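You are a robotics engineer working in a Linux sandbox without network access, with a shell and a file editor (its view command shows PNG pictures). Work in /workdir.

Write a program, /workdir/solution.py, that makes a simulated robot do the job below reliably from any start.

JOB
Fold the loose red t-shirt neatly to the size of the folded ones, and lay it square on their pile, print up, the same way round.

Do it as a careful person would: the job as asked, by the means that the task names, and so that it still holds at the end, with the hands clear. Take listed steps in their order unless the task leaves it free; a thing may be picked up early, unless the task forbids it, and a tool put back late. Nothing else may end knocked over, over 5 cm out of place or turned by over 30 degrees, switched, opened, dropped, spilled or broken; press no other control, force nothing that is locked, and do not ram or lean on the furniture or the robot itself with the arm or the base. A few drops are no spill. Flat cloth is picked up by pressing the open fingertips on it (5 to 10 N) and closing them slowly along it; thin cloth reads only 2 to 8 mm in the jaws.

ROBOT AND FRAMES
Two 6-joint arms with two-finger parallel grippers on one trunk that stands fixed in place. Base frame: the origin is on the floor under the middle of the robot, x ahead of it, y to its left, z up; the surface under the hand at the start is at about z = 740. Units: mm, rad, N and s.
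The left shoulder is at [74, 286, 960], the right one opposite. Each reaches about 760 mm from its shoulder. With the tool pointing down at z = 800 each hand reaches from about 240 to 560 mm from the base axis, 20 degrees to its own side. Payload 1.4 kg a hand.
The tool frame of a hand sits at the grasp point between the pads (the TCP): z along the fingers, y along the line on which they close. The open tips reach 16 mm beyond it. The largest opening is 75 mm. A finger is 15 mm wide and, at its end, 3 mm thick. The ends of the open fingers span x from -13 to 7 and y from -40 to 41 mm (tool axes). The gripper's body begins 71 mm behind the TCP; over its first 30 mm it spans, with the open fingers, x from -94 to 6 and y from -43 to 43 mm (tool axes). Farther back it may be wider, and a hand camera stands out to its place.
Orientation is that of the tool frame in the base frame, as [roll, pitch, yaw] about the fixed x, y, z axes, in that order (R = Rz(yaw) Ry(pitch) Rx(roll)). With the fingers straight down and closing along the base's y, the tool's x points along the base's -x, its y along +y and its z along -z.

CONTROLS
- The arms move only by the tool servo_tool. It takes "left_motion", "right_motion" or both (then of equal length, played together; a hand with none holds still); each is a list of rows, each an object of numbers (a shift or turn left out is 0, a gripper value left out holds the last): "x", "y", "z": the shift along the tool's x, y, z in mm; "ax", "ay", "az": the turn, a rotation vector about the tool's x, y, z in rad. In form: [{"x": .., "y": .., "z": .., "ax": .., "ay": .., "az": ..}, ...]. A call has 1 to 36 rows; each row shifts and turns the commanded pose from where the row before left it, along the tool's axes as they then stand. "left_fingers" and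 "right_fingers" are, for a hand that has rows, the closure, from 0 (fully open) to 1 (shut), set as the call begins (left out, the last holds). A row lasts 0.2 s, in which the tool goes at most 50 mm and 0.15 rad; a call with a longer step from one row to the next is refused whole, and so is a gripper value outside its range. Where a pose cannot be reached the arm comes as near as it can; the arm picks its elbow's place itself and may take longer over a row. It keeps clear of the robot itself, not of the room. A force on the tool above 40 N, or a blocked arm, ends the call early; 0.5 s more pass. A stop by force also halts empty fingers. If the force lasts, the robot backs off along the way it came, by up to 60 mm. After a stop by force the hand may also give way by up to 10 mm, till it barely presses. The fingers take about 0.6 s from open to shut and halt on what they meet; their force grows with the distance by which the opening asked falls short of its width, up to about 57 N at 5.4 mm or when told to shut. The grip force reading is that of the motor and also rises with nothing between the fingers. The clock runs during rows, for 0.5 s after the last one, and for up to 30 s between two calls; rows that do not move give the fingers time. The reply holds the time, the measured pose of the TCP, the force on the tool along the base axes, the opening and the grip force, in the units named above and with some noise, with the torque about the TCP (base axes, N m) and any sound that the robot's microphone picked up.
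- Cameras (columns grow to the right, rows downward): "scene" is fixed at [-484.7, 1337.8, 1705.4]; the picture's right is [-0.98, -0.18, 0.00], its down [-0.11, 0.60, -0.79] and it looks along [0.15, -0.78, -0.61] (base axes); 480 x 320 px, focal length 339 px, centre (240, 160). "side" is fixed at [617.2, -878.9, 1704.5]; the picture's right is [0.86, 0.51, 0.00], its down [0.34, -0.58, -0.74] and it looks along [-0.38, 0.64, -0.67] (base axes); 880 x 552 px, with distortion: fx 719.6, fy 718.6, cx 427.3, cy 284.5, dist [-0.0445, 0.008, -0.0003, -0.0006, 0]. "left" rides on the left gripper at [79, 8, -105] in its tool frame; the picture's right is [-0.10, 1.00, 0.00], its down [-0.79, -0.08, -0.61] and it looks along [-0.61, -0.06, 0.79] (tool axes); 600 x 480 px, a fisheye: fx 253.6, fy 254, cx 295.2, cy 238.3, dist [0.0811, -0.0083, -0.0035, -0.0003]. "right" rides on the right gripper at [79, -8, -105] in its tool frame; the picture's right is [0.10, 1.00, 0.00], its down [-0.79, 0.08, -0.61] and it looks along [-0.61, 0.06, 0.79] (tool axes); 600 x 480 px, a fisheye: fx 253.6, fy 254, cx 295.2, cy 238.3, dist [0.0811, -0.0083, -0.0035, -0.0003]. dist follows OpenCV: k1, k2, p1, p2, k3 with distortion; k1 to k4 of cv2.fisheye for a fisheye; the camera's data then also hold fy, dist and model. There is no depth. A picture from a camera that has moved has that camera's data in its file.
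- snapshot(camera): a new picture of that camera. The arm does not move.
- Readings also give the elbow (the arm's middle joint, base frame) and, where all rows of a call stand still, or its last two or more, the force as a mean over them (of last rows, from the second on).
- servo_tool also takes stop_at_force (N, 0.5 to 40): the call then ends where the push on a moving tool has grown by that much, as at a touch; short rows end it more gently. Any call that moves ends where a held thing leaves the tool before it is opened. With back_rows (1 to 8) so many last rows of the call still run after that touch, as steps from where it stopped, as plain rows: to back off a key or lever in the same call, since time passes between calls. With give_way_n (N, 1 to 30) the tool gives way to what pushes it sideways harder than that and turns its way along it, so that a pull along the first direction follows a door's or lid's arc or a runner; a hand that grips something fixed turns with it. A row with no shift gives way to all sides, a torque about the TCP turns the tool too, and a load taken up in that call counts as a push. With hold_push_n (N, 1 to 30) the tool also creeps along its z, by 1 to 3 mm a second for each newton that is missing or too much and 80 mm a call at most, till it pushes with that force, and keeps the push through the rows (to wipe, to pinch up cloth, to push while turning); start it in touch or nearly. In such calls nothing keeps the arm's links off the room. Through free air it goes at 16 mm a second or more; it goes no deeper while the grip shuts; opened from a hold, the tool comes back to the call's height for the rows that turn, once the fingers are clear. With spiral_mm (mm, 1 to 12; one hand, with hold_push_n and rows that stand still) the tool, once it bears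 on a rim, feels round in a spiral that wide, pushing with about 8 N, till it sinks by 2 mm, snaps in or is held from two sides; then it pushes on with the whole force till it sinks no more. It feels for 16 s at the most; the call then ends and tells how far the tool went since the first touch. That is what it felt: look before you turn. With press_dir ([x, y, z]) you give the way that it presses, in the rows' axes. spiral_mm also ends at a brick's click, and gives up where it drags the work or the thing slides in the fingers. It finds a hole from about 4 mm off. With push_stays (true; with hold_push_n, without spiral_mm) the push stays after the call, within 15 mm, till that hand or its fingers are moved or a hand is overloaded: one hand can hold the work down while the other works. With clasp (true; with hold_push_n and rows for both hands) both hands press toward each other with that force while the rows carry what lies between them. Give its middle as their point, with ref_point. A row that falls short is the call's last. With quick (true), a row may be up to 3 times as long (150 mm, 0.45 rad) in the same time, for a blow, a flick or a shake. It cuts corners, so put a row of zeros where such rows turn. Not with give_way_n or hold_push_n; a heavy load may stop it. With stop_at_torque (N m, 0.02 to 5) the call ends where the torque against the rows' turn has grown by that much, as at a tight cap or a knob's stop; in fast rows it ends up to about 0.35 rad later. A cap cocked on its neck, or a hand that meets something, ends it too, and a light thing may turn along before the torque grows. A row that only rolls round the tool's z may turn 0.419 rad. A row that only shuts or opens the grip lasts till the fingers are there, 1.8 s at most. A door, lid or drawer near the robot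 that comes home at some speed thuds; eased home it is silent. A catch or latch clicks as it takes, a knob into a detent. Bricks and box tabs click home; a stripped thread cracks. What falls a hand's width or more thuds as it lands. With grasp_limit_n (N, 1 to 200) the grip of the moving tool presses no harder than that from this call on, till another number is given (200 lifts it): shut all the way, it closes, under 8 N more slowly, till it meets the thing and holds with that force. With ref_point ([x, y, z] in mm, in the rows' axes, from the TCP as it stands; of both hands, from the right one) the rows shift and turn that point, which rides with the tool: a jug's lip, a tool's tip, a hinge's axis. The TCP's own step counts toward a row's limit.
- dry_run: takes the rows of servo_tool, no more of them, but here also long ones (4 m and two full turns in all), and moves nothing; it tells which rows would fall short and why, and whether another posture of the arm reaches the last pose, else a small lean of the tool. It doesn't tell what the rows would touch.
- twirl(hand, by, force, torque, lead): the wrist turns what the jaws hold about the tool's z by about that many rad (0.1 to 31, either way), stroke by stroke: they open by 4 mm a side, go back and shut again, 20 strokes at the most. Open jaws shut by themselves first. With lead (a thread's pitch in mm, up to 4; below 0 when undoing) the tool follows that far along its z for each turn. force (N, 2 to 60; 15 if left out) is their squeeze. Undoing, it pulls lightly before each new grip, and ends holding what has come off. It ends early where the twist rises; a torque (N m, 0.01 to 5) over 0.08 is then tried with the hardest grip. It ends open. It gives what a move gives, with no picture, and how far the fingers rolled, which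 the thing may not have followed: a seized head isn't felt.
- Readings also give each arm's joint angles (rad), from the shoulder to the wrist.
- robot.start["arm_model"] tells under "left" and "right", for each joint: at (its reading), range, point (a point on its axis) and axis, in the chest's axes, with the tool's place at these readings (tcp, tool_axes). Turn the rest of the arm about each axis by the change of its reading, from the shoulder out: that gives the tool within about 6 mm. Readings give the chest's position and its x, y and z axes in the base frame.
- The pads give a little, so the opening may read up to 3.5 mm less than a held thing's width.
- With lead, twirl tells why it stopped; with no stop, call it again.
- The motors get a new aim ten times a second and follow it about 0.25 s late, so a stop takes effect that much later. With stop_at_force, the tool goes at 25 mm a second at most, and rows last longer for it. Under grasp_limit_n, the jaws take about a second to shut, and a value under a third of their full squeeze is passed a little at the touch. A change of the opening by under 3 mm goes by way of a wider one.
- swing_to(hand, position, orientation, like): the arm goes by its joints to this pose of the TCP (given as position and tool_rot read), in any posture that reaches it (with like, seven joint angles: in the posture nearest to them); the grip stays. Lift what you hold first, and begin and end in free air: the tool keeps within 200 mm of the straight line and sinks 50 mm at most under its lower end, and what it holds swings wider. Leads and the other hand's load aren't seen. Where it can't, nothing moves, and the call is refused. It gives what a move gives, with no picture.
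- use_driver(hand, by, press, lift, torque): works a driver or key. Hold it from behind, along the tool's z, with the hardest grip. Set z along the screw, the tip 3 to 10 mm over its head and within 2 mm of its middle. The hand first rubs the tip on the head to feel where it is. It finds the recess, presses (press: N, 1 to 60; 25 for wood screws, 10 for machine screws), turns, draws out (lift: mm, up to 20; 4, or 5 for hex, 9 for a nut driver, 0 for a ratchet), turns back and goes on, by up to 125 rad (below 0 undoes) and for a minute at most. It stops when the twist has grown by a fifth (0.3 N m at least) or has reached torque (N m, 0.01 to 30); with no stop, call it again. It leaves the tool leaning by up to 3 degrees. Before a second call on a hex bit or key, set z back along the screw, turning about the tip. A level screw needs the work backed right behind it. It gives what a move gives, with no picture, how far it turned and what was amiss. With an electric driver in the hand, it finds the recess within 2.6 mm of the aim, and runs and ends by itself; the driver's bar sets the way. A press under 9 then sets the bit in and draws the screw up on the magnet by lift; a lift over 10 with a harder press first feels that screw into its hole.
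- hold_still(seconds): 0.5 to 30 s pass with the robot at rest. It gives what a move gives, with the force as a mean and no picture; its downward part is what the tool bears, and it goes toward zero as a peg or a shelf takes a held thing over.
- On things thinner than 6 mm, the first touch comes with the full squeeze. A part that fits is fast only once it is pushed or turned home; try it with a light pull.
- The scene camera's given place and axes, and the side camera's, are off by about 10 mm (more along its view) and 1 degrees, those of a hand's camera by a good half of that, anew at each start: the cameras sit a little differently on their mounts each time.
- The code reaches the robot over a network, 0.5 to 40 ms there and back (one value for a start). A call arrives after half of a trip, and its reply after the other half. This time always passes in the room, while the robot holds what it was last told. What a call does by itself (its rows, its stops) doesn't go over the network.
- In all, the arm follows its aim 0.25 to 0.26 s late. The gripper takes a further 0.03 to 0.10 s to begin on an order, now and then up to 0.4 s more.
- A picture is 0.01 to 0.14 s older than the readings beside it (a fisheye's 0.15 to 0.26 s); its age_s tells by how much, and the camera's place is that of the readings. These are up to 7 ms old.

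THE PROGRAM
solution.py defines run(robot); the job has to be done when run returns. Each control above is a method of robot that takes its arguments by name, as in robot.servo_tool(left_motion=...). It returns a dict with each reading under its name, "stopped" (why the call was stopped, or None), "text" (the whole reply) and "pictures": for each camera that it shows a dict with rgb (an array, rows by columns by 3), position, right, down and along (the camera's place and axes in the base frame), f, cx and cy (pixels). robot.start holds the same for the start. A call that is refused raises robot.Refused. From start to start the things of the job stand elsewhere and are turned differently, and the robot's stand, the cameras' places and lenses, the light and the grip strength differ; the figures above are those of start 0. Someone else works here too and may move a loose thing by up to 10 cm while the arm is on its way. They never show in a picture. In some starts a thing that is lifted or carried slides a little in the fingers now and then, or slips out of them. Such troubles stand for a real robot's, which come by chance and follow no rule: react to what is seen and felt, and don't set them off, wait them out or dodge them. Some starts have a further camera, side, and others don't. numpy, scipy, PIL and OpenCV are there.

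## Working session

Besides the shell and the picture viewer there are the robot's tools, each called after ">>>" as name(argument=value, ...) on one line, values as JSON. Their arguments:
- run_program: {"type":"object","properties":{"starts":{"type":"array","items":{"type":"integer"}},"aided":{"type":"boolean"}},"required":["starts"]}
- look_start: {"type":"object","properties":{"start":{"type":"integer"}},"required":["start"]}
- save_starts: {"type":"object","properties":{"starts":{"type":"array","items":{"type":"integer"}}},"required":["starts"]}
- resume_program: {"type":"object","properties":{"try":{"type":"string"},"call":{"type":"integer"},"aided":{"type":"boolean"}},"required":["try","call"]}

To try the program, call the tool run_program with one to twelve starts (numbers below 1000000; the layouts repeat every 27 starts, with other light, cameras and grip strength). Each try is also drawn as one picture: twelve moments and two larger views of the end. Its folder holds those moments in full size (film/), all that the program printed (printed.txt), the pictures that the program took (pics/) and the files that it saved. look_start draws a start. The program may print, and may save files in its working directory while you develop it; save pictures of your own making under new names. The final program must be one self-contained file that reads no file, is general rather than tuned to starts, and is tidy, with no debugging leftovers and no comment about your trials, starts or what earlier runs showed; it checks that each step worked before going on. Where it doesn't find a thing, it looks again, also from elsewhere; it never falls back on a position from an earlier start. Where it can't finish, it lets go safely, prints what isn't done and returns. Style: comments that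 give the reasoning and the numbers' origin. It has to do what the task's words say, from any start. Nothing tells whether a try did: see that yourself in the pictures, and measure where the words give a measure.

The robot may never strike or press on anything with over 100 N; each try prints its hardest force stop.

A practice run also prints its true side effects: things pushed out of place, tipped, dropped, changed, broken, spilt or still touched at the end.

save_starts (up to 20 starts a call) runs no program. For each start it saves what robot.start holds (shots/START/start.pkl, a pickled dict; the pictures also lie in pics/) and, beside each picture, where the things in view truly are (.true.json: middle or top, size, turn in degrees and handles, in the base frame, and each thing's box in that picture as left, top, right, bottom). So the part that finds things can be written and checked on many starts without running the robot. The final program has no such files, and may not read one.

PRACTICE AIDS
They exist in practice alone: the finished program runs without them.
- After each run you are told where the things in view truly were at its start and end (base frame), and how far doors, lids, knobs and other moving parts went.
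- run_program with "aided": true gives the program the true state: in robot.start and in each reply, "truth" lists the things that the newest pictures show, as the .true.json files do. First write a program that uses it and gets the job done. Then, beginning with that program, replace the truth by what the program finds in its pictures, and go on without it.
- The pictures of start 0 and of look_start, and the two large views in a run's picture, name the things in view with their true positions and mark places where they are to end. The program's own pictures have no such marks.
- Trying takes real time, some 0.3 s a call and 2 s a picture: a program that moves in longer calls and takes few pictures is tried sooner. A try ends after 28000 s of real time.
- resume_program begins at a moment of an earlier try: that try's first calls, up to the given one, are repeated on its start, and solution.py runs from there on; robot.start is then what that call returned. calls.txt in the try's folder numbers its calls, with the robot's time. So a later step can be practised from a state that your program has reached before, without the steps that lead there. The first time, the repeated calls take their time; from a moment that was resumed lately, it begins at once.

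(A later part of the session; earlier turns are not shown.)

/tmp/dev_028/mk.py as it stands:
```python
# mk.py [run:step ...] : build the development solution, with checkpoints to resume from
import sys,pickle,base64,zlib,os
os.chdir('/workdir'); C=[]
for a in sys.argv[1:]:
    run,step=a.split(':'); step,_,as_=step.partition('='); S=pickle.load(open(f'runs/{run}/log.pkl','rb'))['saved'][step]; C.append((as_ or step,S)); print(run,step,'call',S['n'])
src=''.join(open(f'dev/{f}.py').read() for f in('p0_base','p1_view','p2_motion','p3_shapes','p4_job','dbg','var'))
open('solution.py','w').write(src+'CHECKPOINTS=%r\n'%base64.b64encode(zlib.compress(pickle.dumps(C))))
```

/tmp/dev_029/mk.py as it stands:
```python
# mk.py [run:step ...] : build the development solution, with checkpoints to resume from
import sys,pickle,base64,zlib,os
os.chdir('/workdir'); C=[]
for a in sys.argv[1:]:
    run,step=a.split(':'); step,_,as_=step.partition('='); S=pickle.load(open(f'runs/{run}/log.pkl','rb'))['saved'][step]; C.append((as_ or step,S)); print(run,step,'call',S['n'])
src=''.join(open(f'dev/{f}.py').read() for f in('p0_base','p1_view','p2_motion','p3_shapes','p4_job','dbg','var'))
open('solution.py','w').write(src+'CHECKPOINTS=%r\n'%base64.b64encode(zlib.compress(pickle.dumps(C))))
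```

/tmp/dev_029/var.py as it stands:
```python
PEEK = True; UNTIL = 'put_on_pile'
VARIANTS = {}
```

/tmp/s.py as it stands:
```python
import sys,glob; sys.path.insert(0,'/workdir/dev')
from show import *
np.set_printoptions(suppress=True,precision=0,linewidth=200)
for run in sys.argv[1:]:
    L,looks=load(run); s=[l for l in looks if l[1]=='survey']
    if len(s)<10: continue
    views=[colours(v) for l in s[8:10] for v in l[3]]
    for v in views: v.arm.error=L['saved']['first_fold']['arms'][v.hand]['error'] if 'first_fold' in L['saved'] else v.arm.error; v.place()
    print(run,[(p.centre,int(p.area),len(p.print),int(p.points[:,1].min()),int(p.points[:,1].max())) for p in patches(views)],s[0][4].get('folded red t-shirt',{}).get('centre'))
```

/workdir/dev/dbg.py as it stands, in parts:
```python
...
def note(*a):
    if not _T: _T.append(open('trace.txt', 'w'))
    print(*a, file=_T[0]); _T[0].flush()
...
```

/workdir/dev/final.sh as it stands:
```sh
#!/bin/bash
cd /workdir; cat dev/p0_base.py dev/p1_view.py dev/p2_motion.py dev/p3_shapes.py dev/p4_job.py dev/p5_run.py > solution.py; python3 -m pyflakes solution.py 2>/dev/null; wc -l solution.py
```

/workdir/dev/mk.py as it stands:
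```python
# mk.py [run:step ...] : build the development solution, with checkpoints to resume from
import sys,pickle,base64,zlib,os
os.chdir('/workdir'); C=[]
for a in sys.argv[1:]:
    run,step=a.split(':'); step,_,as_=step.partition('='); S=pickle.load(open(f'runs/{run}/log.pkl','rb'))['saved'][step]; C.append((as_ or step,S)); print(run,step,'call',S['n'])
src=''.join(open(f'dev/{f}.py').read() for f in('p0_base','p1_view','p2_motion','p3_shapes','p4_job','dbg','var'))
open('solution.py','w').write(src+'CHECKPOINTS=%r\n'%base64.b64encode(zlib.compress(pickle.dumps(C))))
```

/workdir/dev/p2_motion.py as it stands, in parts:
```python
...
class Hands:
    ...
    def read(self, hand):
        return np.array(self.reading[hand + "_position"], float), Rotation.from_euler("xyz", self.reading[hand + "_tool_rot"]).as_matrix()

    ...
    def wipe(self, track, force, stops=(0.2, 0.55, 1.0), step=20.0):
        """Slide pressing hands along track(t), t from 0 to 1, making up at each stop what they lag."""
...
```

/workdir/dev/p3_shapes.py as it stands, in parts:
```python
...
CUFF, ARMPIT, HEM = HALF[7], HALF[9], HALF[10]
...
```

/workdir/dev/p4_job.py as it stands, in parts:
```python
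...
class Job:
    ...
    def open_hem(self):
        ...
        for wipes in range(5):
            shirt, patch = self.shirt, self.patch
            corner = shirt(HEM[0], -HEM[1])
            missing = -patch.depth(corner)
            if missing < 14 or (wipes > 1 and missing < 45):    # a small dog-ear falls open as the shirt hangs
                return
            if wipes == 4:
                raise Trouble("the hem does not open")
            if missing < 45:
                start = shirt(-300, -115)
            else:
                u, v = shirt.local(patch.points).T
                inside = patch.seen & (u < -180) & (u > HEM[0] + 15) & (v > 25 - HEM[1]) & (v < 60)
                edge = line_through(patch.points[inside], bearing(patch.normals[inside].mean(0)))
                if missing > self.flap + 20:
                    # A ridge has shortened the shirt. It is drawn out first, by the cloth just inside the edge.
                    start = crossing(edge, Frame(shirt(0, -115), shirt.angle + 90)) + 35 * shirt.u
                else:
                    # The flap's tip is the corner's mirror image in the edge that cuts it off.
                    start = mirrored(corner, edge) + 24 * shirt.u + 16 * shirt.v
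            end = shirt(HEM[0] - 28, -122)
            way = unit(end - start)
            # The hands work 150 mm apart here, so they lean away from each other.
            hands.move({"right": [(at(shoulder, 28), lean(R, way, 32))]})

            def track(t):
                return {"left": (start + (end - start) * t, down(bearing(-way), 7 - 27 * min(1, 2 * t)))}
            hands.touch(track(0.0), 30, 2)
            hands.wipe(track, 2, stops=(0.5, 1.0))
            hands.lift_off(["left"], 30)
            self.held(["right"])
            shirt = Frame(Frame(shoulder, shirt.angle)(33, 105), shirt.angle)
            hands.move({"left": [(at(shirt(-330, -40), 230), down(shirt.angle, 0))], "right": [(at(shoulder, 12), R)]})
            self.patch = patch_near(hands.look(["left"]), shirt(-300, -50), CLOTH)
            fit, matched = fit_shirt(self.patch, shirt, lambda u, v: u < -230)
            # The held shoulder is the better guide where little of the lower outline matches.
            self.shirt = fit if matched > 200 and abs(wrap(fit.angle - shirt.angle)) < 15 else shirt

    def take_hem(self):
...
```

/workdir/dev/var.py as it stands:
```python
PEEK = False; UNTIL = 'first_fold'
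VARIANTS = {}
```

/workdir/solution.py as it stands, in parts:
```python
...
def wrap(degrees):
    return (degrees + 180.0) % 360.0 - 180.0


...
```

View /workdir/view/a.png

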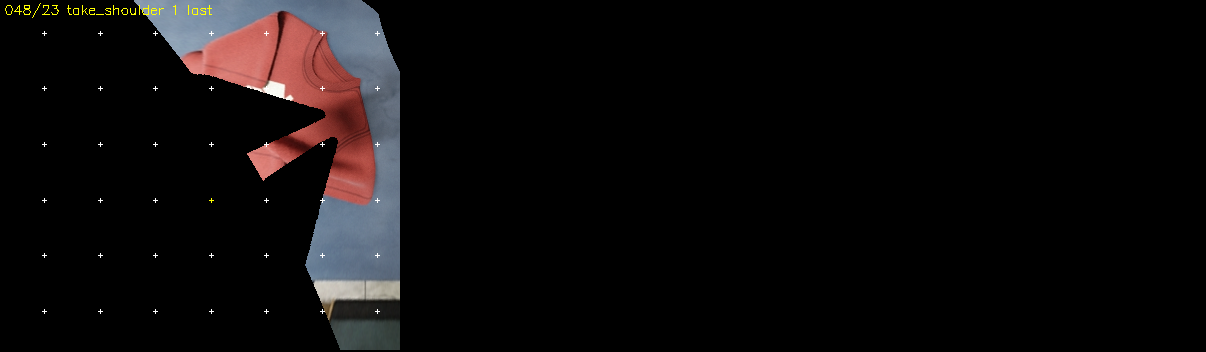

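```bash
cd /workdir; grep -H -E "passed its limit|blocked" runs/*/trace.txt | grep -v -E "TROUBLE|FAILED" | sed -E 's/\(the readings.*//; s/runs\///; s/trace.txt//' | cut -c1-260; ls runs | wc -l; ls runs/048_start23/film runs/048_start23/pics
```

```text
005_start0/:sleeves-hov! t=45.1 r=404 l p=[438  50 941] off=[-83 211 179] rot=[4.4 3.8 2. ] F=[1.8, -1.0, -0.3] gap=30.1 gf=0.0 stopped in row 9 (right hand): the force on the tool passed its limit at 40 N 
005_start0/:sleeves-hov! t=45.1 r=404 r p=[392  -4 937] off=[ -54 -265  175] rot=[-8.2  7.  -7.3] F=[0.2, 0.4, -0.1] gap=30.1 gf=0.2 stopped in row 9 (right hand): the force on the tool passed its limit at 40 N 
005_start0/:half-hov!  t=59.2 r=428 l p=[269  80 947] off=[ 45 145 185] rot=[ -1.8   2.9 -16.7] F=[-0.2, 0.3, -1.4] gap=30.1 gf=0.0 stopped in row 8 (left hand): the arm was blocked (arm near the other arm); the commanded pose is now the measured one
005_start0/:half-hov!  t=59.2 r=428 r p=[262 -83 930] off=[  62 -152  168] rot=[-0.7  2.4 14.9] F=[-0.7, -0.9, -0.7] gap=30.1 gf=0.0 stopped in row 8 (left hand): the arm was blocked (arm near the other arm); the commanded pose is now the measured one
005_start0/:halve!     t=62.2 r=432 l p=[260  47 907] off=[-320   50  143] rot=[  6.1 -11.1 -16.4] F=[0.7, 0.8, -0.3] gap=0.0 gf=43.5 stopped in row 1 (left hand): the arm was blocked (arm near the other arm); the commanded pose is now the measured one
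005_start0/:halve!     t=62.2 r=432 r p=[248 -42 885] off=[-309 -173  121] rot=[-20.5  -6.9  11.3] F=[-1.2, -0.9, 0.2] gap=0.0 gf=43.4 stopped in row 1 (left hand): the arm was blocked (arm near the other arm); the commanded pose is now the measured one
005_start10/:half-hov!  t=66.3 r=535 l p=[325 158 942] off=[  3 100 180] rot=[  1.1   2.4 -13.1] F=[0.3, -0.1, -1.0] gap=40.0 gf=0.1 stopped in row 9 (left hand): the arm was blocked (arm near the other arm); the commanded pose is now the measured one
005_start10/:half-hov!  t=66.3 r=535 r p=[326 -10 935] off=[   5 -205  173] rot=[-1.4  3.1 12.4] F=[0.0, 0.3, 0.2] gap=40.5 gf=0.0 stopped in row 9 (left hand): the arm was blocked (arm near the other arm); the commanded pose is now the measured one
005_start15/:half-dn!   t=83.6 r=666 l p=[669 100 859] off=[ 53  73 137] rot=[  4.4 -23.8  10.7] F=[1.5, 2.3, -0.6] gap=29.8 gf=0.0 stopped in row 10 (left hand): the arm was blocked (hand on the other arm); the commanded pose is now the measured one
005_start15/:half-dn!   t=83.6 r=666 r p=[676  87 864] off=[ 59 -76 149] rot=[ 23.  -24.7 -18.7] F=[-0.5, -3.3, 0.9] gap=30.5 gf=0.1 stopped in row 10 (left hand): the arm was blocked (hand on the other arm); the commanded pose is now the measured one
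005_start20/:sleeves-hov! t=41.4 r=416 l p=[308  56 774] off=[ 1  5 12] rot=[ 0.6 -0.2 -0.1] F=[0.6, 0.1, -1.3] gap=40.0 gf=0.1 stopped in row 11 (right hand): the force on the tool passed its limit at 40 N 
005_start20/:sleeves-hov! t=41.4 r=416 r p=[ 475 -341  782] off=[ 4  3 20] rot=[ 0.6 -0.9  0.9] F=[1.7, 0.2, 0.6] gap=40.0 gf=0.0 stopped in row 11 (right hand): the force on the tool passed its limit at 40 N 
005_start20/:half-hov!  t=59.0 r=465 l p=[283 -65 874] off=[ 11  56 112] rot=[-4.2 -7.1 -5.5] F=[0.3, -1.7, 0.7] gap=40.0 gf=0.1 stopped in row 11 (left hand): the arm was blocked (arm near the other arm); the commanded pose is now the measured one
005_start20/:half-hov!  t=59.0 r=465 r p=[ 322 -245  864] off=[ -2   1 102] rot=[ 2.2 -4.8  7.4] F=[0.6, 0.2, -0.7] gap=40.0 gf=0.1 stopped in row 11 (left hand): the arm was blocked (arm near the other arm); the commanded pose is now the measured one
005_start6/:sleeves-hov! t=43.9 r=378 l p=[385  65 958] off=[-60 242 196] rot=[0.5 0.5 4.7] F=[0.5, -1.2, 0.4] gap=30.0 gf=0.0 stopped in row 9 (left hand): the arm was blocked (arm near the other arm); the commanded pose is now the measured one
005_start6/:sleeves-hov! t=43.9 r=378 r p=[431 -35 964] off=[-103 -276  202] rot=[-11.8  11.7  -3.5] F=[0.2, 0.4, 0.0] gap=30.0 gf=0.0 stopped in row 9 (left hand): the arm was blocked (arm near the other arm); the commanded pose is now the measured one
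005_start6/:half-hov!  t=59.7 r=405 l p=[509  33 902] off=[-62  87 140] rot=[  2.7 -13.8  -6.1] F=[1.8, -0.9, 0.7] gap=30.0 gf=0.1 stopped in row 12 (left hand): the arm was blocked (arm near the other arm); the commanded pose is now the measured one
005_start6/:half-hov!  t=59.7 r=405 r p=[524 -26 897] off=[ -76 -105  135] rot=[ -6.4 -12.2   3.7] F=[0.9, 0.4, 1.2] gap=30.0 gf=0.0 stopped in row 12 (left hand): the arm was blocked (arm near the other arm); the commanded pose is now the measured one
005_start6/:halve!     t=63.7 r=411 l p=[550   5 806] off=[358 -22  42] rot=[-15.3  -0.   -1.2] F=[-0.5, -0.3, 1.0] gap=0.0 gf=45.0 stopped in row 1 (left hand): the arm was blocked (hand on the other arm); the commanded pose is now the measured one
005_start6/:halve!     t=63.7 r=411 r p=[571  16 795] off=[ 351 -143   31] rot=[21.9 -9.1  2.5] F=[1.0, 0.3, -0.2] gap=0.0 gf=45.6 stopped in row 1 (left hand): the arm was blocked (hand on the other arm); the commanded pose is now the measured one
005_start7/:sleeves-dn! t=39.7 r=421 l p=[378  30 937] off=[-35 221 214] rot=[0.4 0.1 6.1] F=[-0.2, -0.6, 0.1] gap=29.9 gf=0.1 stopped in row 1 (left hand): the arm was blocked (hand on the other arm); the commanded pose is now the measured one
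005_start7/:sleeves-dn! t=39.7 r=421 r p=[462  -8 937] off=[ -93 -220  221] rot=[-9.1  8.8 -3. ] F=[0.1, -0.6, -0.9] gap=29.9 gf=0.1 stopped in row 1 (left hand): the arm was blocked (hand on the other arm); the commanded pose is now the measured one
037_start6/: 47 t= 56.0 r= 347 bring_near.slide.wipe | l n24 [642 138  38] off[-192   -5   52] F[0 0 3] g16.4 | r n24 [ 642 -179    9] off[-72  -5   4] F[ 0 -1  2] g15.6 stopped in row 8 (left hand): the force on the tool passed its limit at 46 N 
046_start20/: 78 t= 94.2 r= 845 turn_over | l n13 [234 183 343] off[  9  -6 -27] F[-1 -1  0] g4.8 | r n13 [ 259 -182  347] off[ 34   8 -22] F[-1  0  1] g3.2 stopped in row 13 (right hand): the force on the tool passed its limit at 40 N 
048_start23/: 68 t= 79.4 r= 117 open_hem.wipe | l n7 [307  75   4] off[ 26 -20   3] F[0 0 0] g29.6 stopped in row 7 (left hand): the force on the tool passed its limit at 40 N 
117
runs/048_start23/film:
00_57s.png
01_57s.png
02_62s.png
03_62s.png
04_68s.png
05_68s.png
06_73s.png
07_73s.png
08_79s.png
09_79s.png
10_84s.png
11_84s.png

runs/048_start23/pics:
063_right.json
063_right.png
065_right.json
065_right.png
075_side.json
075_side.png
089_side.json
089_side.png
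```

View /workdir/runs/048_start23/film.png

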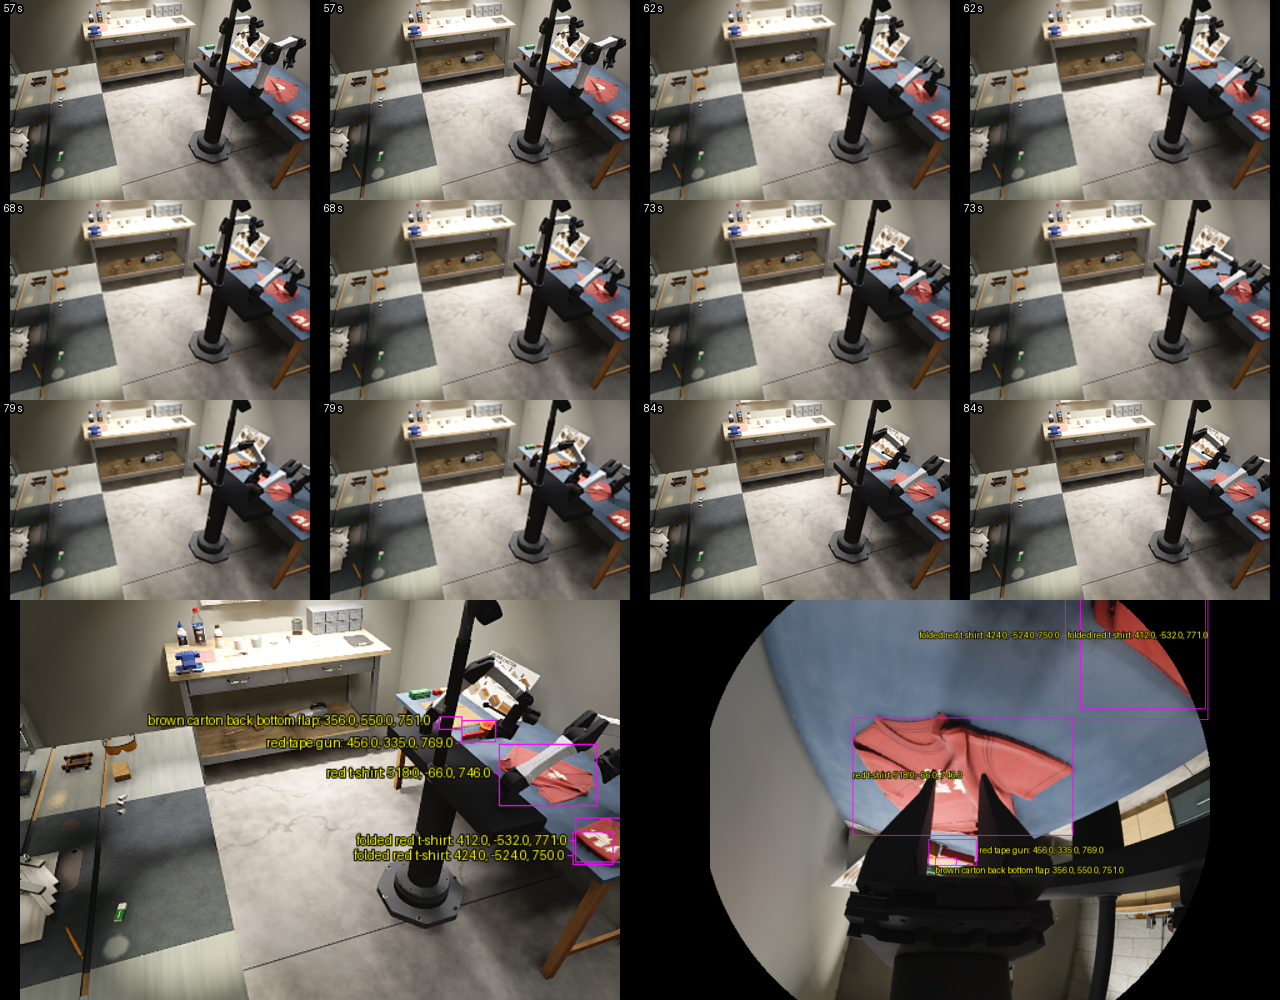

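```bash
cd /workdir; python3 - <<'E'
def sub(f,a,b):
    s=open(f).read(); assert s.count(a)==1,(f,a,s.count(a)); open(f,'w').write(s.replace(a,b))
J='dev/p4_job.py'
sub(J,'''            if missing < 45:
                start = shirt(-300, -115)
            else:
''','''            start, end = shirt(-300, -115), shirt(HEM[0] - 28, -122)
            if missing > 45:
''')
sub(J,'''+ 35 * shirt.u
                else:
''','''+ 35 * shirt.u
                    end = start - (1.5 * (missing - self.flap) + 20) * shirt.u
                else:
''')
sub(J,'''            end = shirt(HEM[0] - 28, -122)
            way =''','''            way =''')
sub(J,'''            hands.wipe(track, 2, stops=(0.5, 1.0))
''','''            with suppress(Trouble):     # however far it got, the look after it tells what is left to do
                hands.wipe(track, 2, stops=(0.5, 1.0))
''')
E
python3 dev/mk.py 046_start23:take_shoulder
```

```text
046_start23 take_shoulder call 52
```

>>> resume_program(try="046_start23", call=52, aided=true)

```text
start 23: the program ran to its end; ended at 129 s after 56 calls; force stops 0; side effects: none; picture: runs/049_start23/film.png
truly, at the start (base frame, mm): red t-shirt middle [576.0, -101.0, 744.0], its own corners (two of the hem, then the upper outer ends) [[400.0, 106.0, 756.0], [539.0, -194.0, 749.0], [653.0, -357.0, 743.0], [648.0, -65.0, 749.0]], the middle of its top edge [769.0, -117.0, 742.0], 81% lying open; folded red t-shirt middle [412.0, -532.0, 771.0], turned -85.0 degrees; folded red t-shirt middle [424.0, -524.0, 750.0], turned -88.0 degrees; red tape gun middle [456.0, 335.0, 769.0], turned 0.0 degrees
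truly, at the end (base frame, mm): red t-shirt middle [548.0, -20.0, 745.0], its own corners (two of the hem, then the upper outer ends) [[426.0, 206.0, 742.0], [603.0, 207.0, 758.0], [501.0, -134.0, 749.0], [347.0, -135.0, 745.0]], the middle of its top edge [583.0, -217.0, 742.0], 75% lying open; red tape gun middle [456.0, 335.0, 769.0], turned 0.0 degrees; folded red t-shirt middle [412.0, -532.0, 771.0], turned -85.0 degrees; brown carton right wall middle [437.0, 515.0, 744.0], turned to 2.0 degrees (shut 90.0, open 0.0); folded red t-shirt middle [424.0, -524.0, 750.0], turned -88.0 degrees; brown carton back bottom flap middle [356.0, 550.0, 751.0], turned to 0.0 degrees (shut 90.0, open 0.0); brown carton right top flap middle [514.0, 515.0, 744.0], turned to -0.0 degrees (shut 90.0, open 0.0); brown carton back wall middle [437.0, 550.0, 751.0], turned to 178.0 degrees (shut 90.0, open 0.0)
truly, parts that move: brown carton right wall turns from 90 (shut) to 0 (open) degrees: 2 at the start, 2 to 2 on the way, 2 at the end; brown carton right top flap turns from 90 (shut) to 0 (open) degrees: -0 at the start, -0 to -0 on the way, -0 at the end; brown carton back bottom flap turns from 90 (shut) to 0 (open) degrees: 0 at the start, 0 to 0 on the way, 0 at the end; brown carton back wall turns from 90 (shut) to 0 (open) degrees: 178 at the start, 178 to 178 on the way, 178 at the end; brown carton back top flap turns from 90 (shut) to 0 (open) degrees: 0 at the start, 0 to 0 on the way, 0 at the end
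```

```bash
cd /workdir; grep -vE "settle|travel" runs/049_start23/trace.txt | cut -c1-180 | tail -42; BOX=200,760,-340,300 python3 dev/show.py a 4 2.0 '.' 049_start23
```

```text
 70 t= 79.4 r= 246 open_hem.lift_off | l n2 [367  -5  24] off[  9   0 -12] F[ 1  1 -1] g29.6 
 71 t= 81.0 r= 266 open_hem | l n5 [444  24 227] off[ 5 -4 -3] F[-2  0 -1] g29.6 | r n5 [ 550 -256    4] off[-6 -3 -8] F[3 0 0] g3.4 
    fit_shirt@open_hem  [ 727. -233.] -45.4 384.0
 73 t= 82.8 r= 292 open_hem | r n4 [ 550 -254   28] off[-6 -2  1] F[-5  1 -1] g3.4 
 76 t= 87.5 r= 368 open_hem.touch.stay.stay | l n8 [ 438 -102    7] off[ 9 -2 10] F[-1  2  3] g29.6 
 77 t= 88.8 r= 386 open_hem.wipe | l n4 [392 -63   5] off[ 20 -14   8] F[0 0 2] g29.6 
 78 t= 90.3 r= 403 open_hem.wipe | l n5 [334  -9   5] off[ 28 -23  11] F[ 5 -5  7] g29.6 
 79 t= 91.3 r= 412 open_hem.lift_off | l n2 [313  16  24] off[  9   0 -11] F[ 1 -2  0] g29.6 
 80 t= 93.0 r= 426 open_hem | l n5 [389   1 228] off[-4 -5 -2] F[ 3 -3  1] g29.6 | r n5 [ 550 -255    5] off[-6 -3 -6] F[2 0 0] g3.4 
    fit_shirt@open_hem  [ 593. -272.] -60.9 354.0
 82 t= 94.7 r= 445 open_hem | r n3 [ 554 -253   35] off[-3 -1  7] F[-2  1  0] g3.4 
 85 t= 99.5 r= 499 open_hem.touch.stay.stay | l n8 [340  24   5] off[ 1 -7  0] F[-1  0  3] g29.6 
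 86 t=100.8 r= 513 open_hem.wipe | l n4 [307  24   5] off[ 11 -10   2] F[-1  0  5] g29.6 
 87 t=102.0 r= 528 open_hem.wipe | l n3 [263  25   6] off[ 21 -16   3] F[ 5 -2  6] g29.6 
 88 t=102.9 r= 538 open_hem.lift_off | l n2 [244  39  33] off[ 3 -3 -3] F[ 1 -1 -1] g29.6 
 89 t=104.9 r= 559 open_hem | l n7 [393   3 232] off[-1 -2  2] F[-2  1 -1] g29.6 | r n7 [ 550 -254    4] off[-6 -2 -8] F[2 0 1] g3.4 
    fit_shirt@open_hem  [ 642. -195.] -45.0 309.0
    side picture, call 91
    {'back': 842.0, 'flap': 108.0, 'level': 5.5, 'shirt': ([642.0, -195.0], -45.0), 'pile': ([410.0, -533.0], 5.1), 'size': [213.0, 180.2], 'free': [-435.0, 255.0], 'front': 248.0}
    TRUTH ('own_corners', [[447.0, 202.0, 751.0], [227.0, -26.0, 740.0], [403.0, -304.0, 741.0], [552.0, -105.0, 748.0]]) ('neck', [610.0, -225.0, 742.0]) ('top_z', 763.0) ('corner
== take_hem after call 91
  -- take_hem after call 91
    straight_edge@take_hem  [278.  37.] 136.8
    straight_edge@take_hem  [296. -97.] -133.0
    drift@approach [279.8   0.5] [-3.  -2.4]
 96 t=111.3 r= 616 take_hem.pinch.pinch.touch.stay.stay | l n8 [278  -1   4] off[ 5 -2 -2] F[0 0 7] g45.6 
 97 t=114.1 r= 643 take_hem.pinch.pinch.stay.stay | l n1 [278  -2   4] off[ 4 -3 -2] F[0 2 8] g3.4 
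 98 t=114.8 r= 650 take_hem.pinch.pinch.lift_off | l n1 [276   0   6] off[  3  -2 -10] F[1 0 1] g3.4 
    side picture, call 99
    {'back': 842.0, 'flap': 108.0, 'level': 5.5, 'shirt': ([642.0, -195.0], -45.0), 'pile': ([410.0, -533.0], 5.1), 'size': [213.0, 180.2], 'free': [-435.0, 255.0], 'front': 248.0}
    TRUTH ('own_corners', [[432.0, 198.0, 750.0], [244.0, -5.0, 750.0], [401.0, -306.0, 741.0], [552.0, -105.0, 748.0]]) ('neck', [610.0, -225.0, 742.0]) ('top_z', 760.0) ('corners
== turn_over after call 99
  -- turn_over after call 99
100 t=115.8 r= 664 turn_over | l n2 [273   4  54] off[-1  3 -6] F[ 1  0 -1] g3.4 | r n2 [ 549 -256   48] off[-10  -1 -12] F[2 1 0] g3.4 
101 t=119.7 r= 703 turn_over | l n16 [263 185 367] off[ 0 -2 -5] F[ 0 -1 -1] g3.4 | r n16 [ 261 -196  370] off[-2  1 -2] F[ 1 -1 -1] g3.4 
102 t=123.9 r= 732 turn_over | l n18 [643 182  18] off[-5 -5  4] F[-3  1  2] g3.4 | r n18 [ 637 -194   17] off[-11   2   3] F[-5  0  1] g3.4 
104 t=125.6 r= 747 turn_over.stay.stay | l n1 [650 187  10] off[-3 -4  5] F[-2  1  0] g26.2 | r n1 [ 651 -197   13] off[-7  2  7] F[-2 -1  1] g26.2 
    fit_shirt@turn_over  [ 603. -214.] -88.6 765.0
    side picture, call 108
    {'back': 842.0, 'flap': 108.0, 'level': 5.5, 'shirt': ([603.0, -214.0], -88.6), 'pile': ([410.0, -533.0], 5.1), 'size': [213.0, 180.2], 'free': [-435.0, 255.0], 'front': 248.0}
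    TRUTH ('own_corners', [[426.0, 206.0, 742.0], [603.0, 207.0, 758.0], [501.0, -134.0, 749.0], [347.0, -135.0, 745.0]]) ('neck', [583.0, -217.0, 742.0]) ('top_z', 764.0) ('corner
    result 
```

View /workdir/view/a.png

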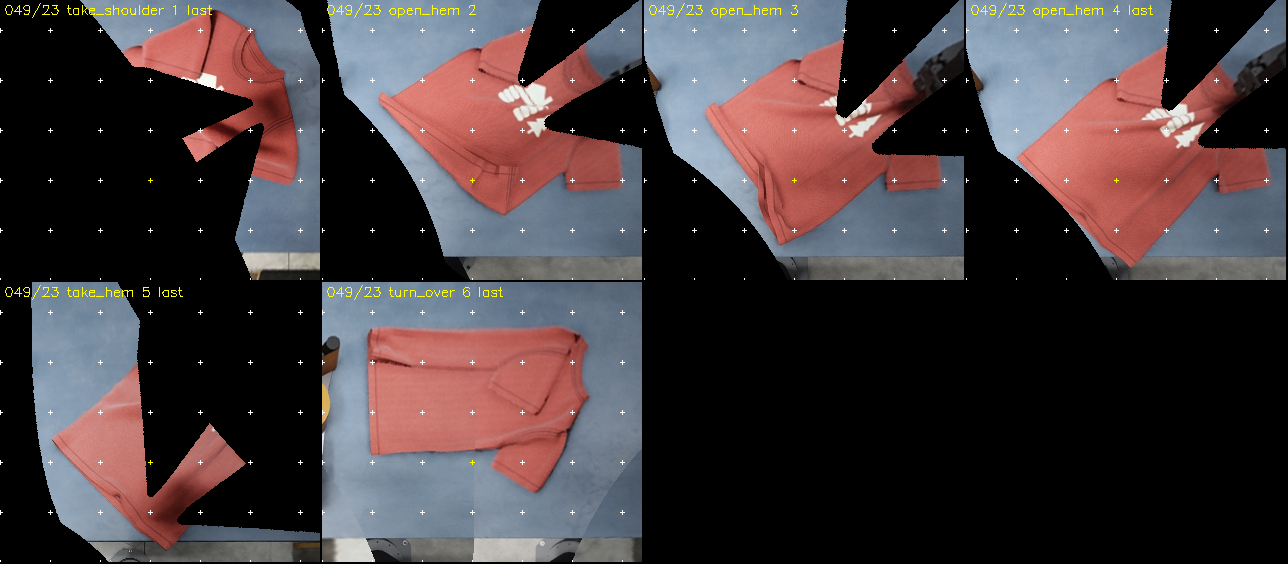

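```bash
cd /workdir; python3 - <<'E'
def sub(f,a,b):
    s=open(f).read(); assert s.count(a)==1,(f,a,s.count(a)); open(f,'w').write(s.replace(a,b))
J='dev/p4_job.py'
sub(J,'''            # The held shoulder is the better guide where little of the lower outline matches.
            self.shirt = fit if matched > 200 and abs(wrap(fit.angle - shirt.angle)) < 15 else shirt
''','''            # A fit that misses the held shoulder has taken the flap's edge for the hem.
            self.shirt = fit if matched > 200 and np.linalg.norm(fit(-33, -105) - shoulder) < 50 else shirt
''')
E
cp /tmp/var0.py dev/var.py; cat dev/var.py; python3 dev/mk.py; python3 -c "import ast;ast.parse(open('solution.py').read())"; python3 - <<'E'
print([(s,s%27) for s in (54,55,57,58,59,61,62,63,64,70,72,75)])
E
```

```text
PEEK = False; UNTIL = 'inspect'
VARIANTS = {}
[(54, 0), (55, 1), (57, 3), (58, 4), (59, 5), (61, 7), (62, 8), (63, 9), (64, 10), (70, 16), (72, 18), (75, 21)]
```

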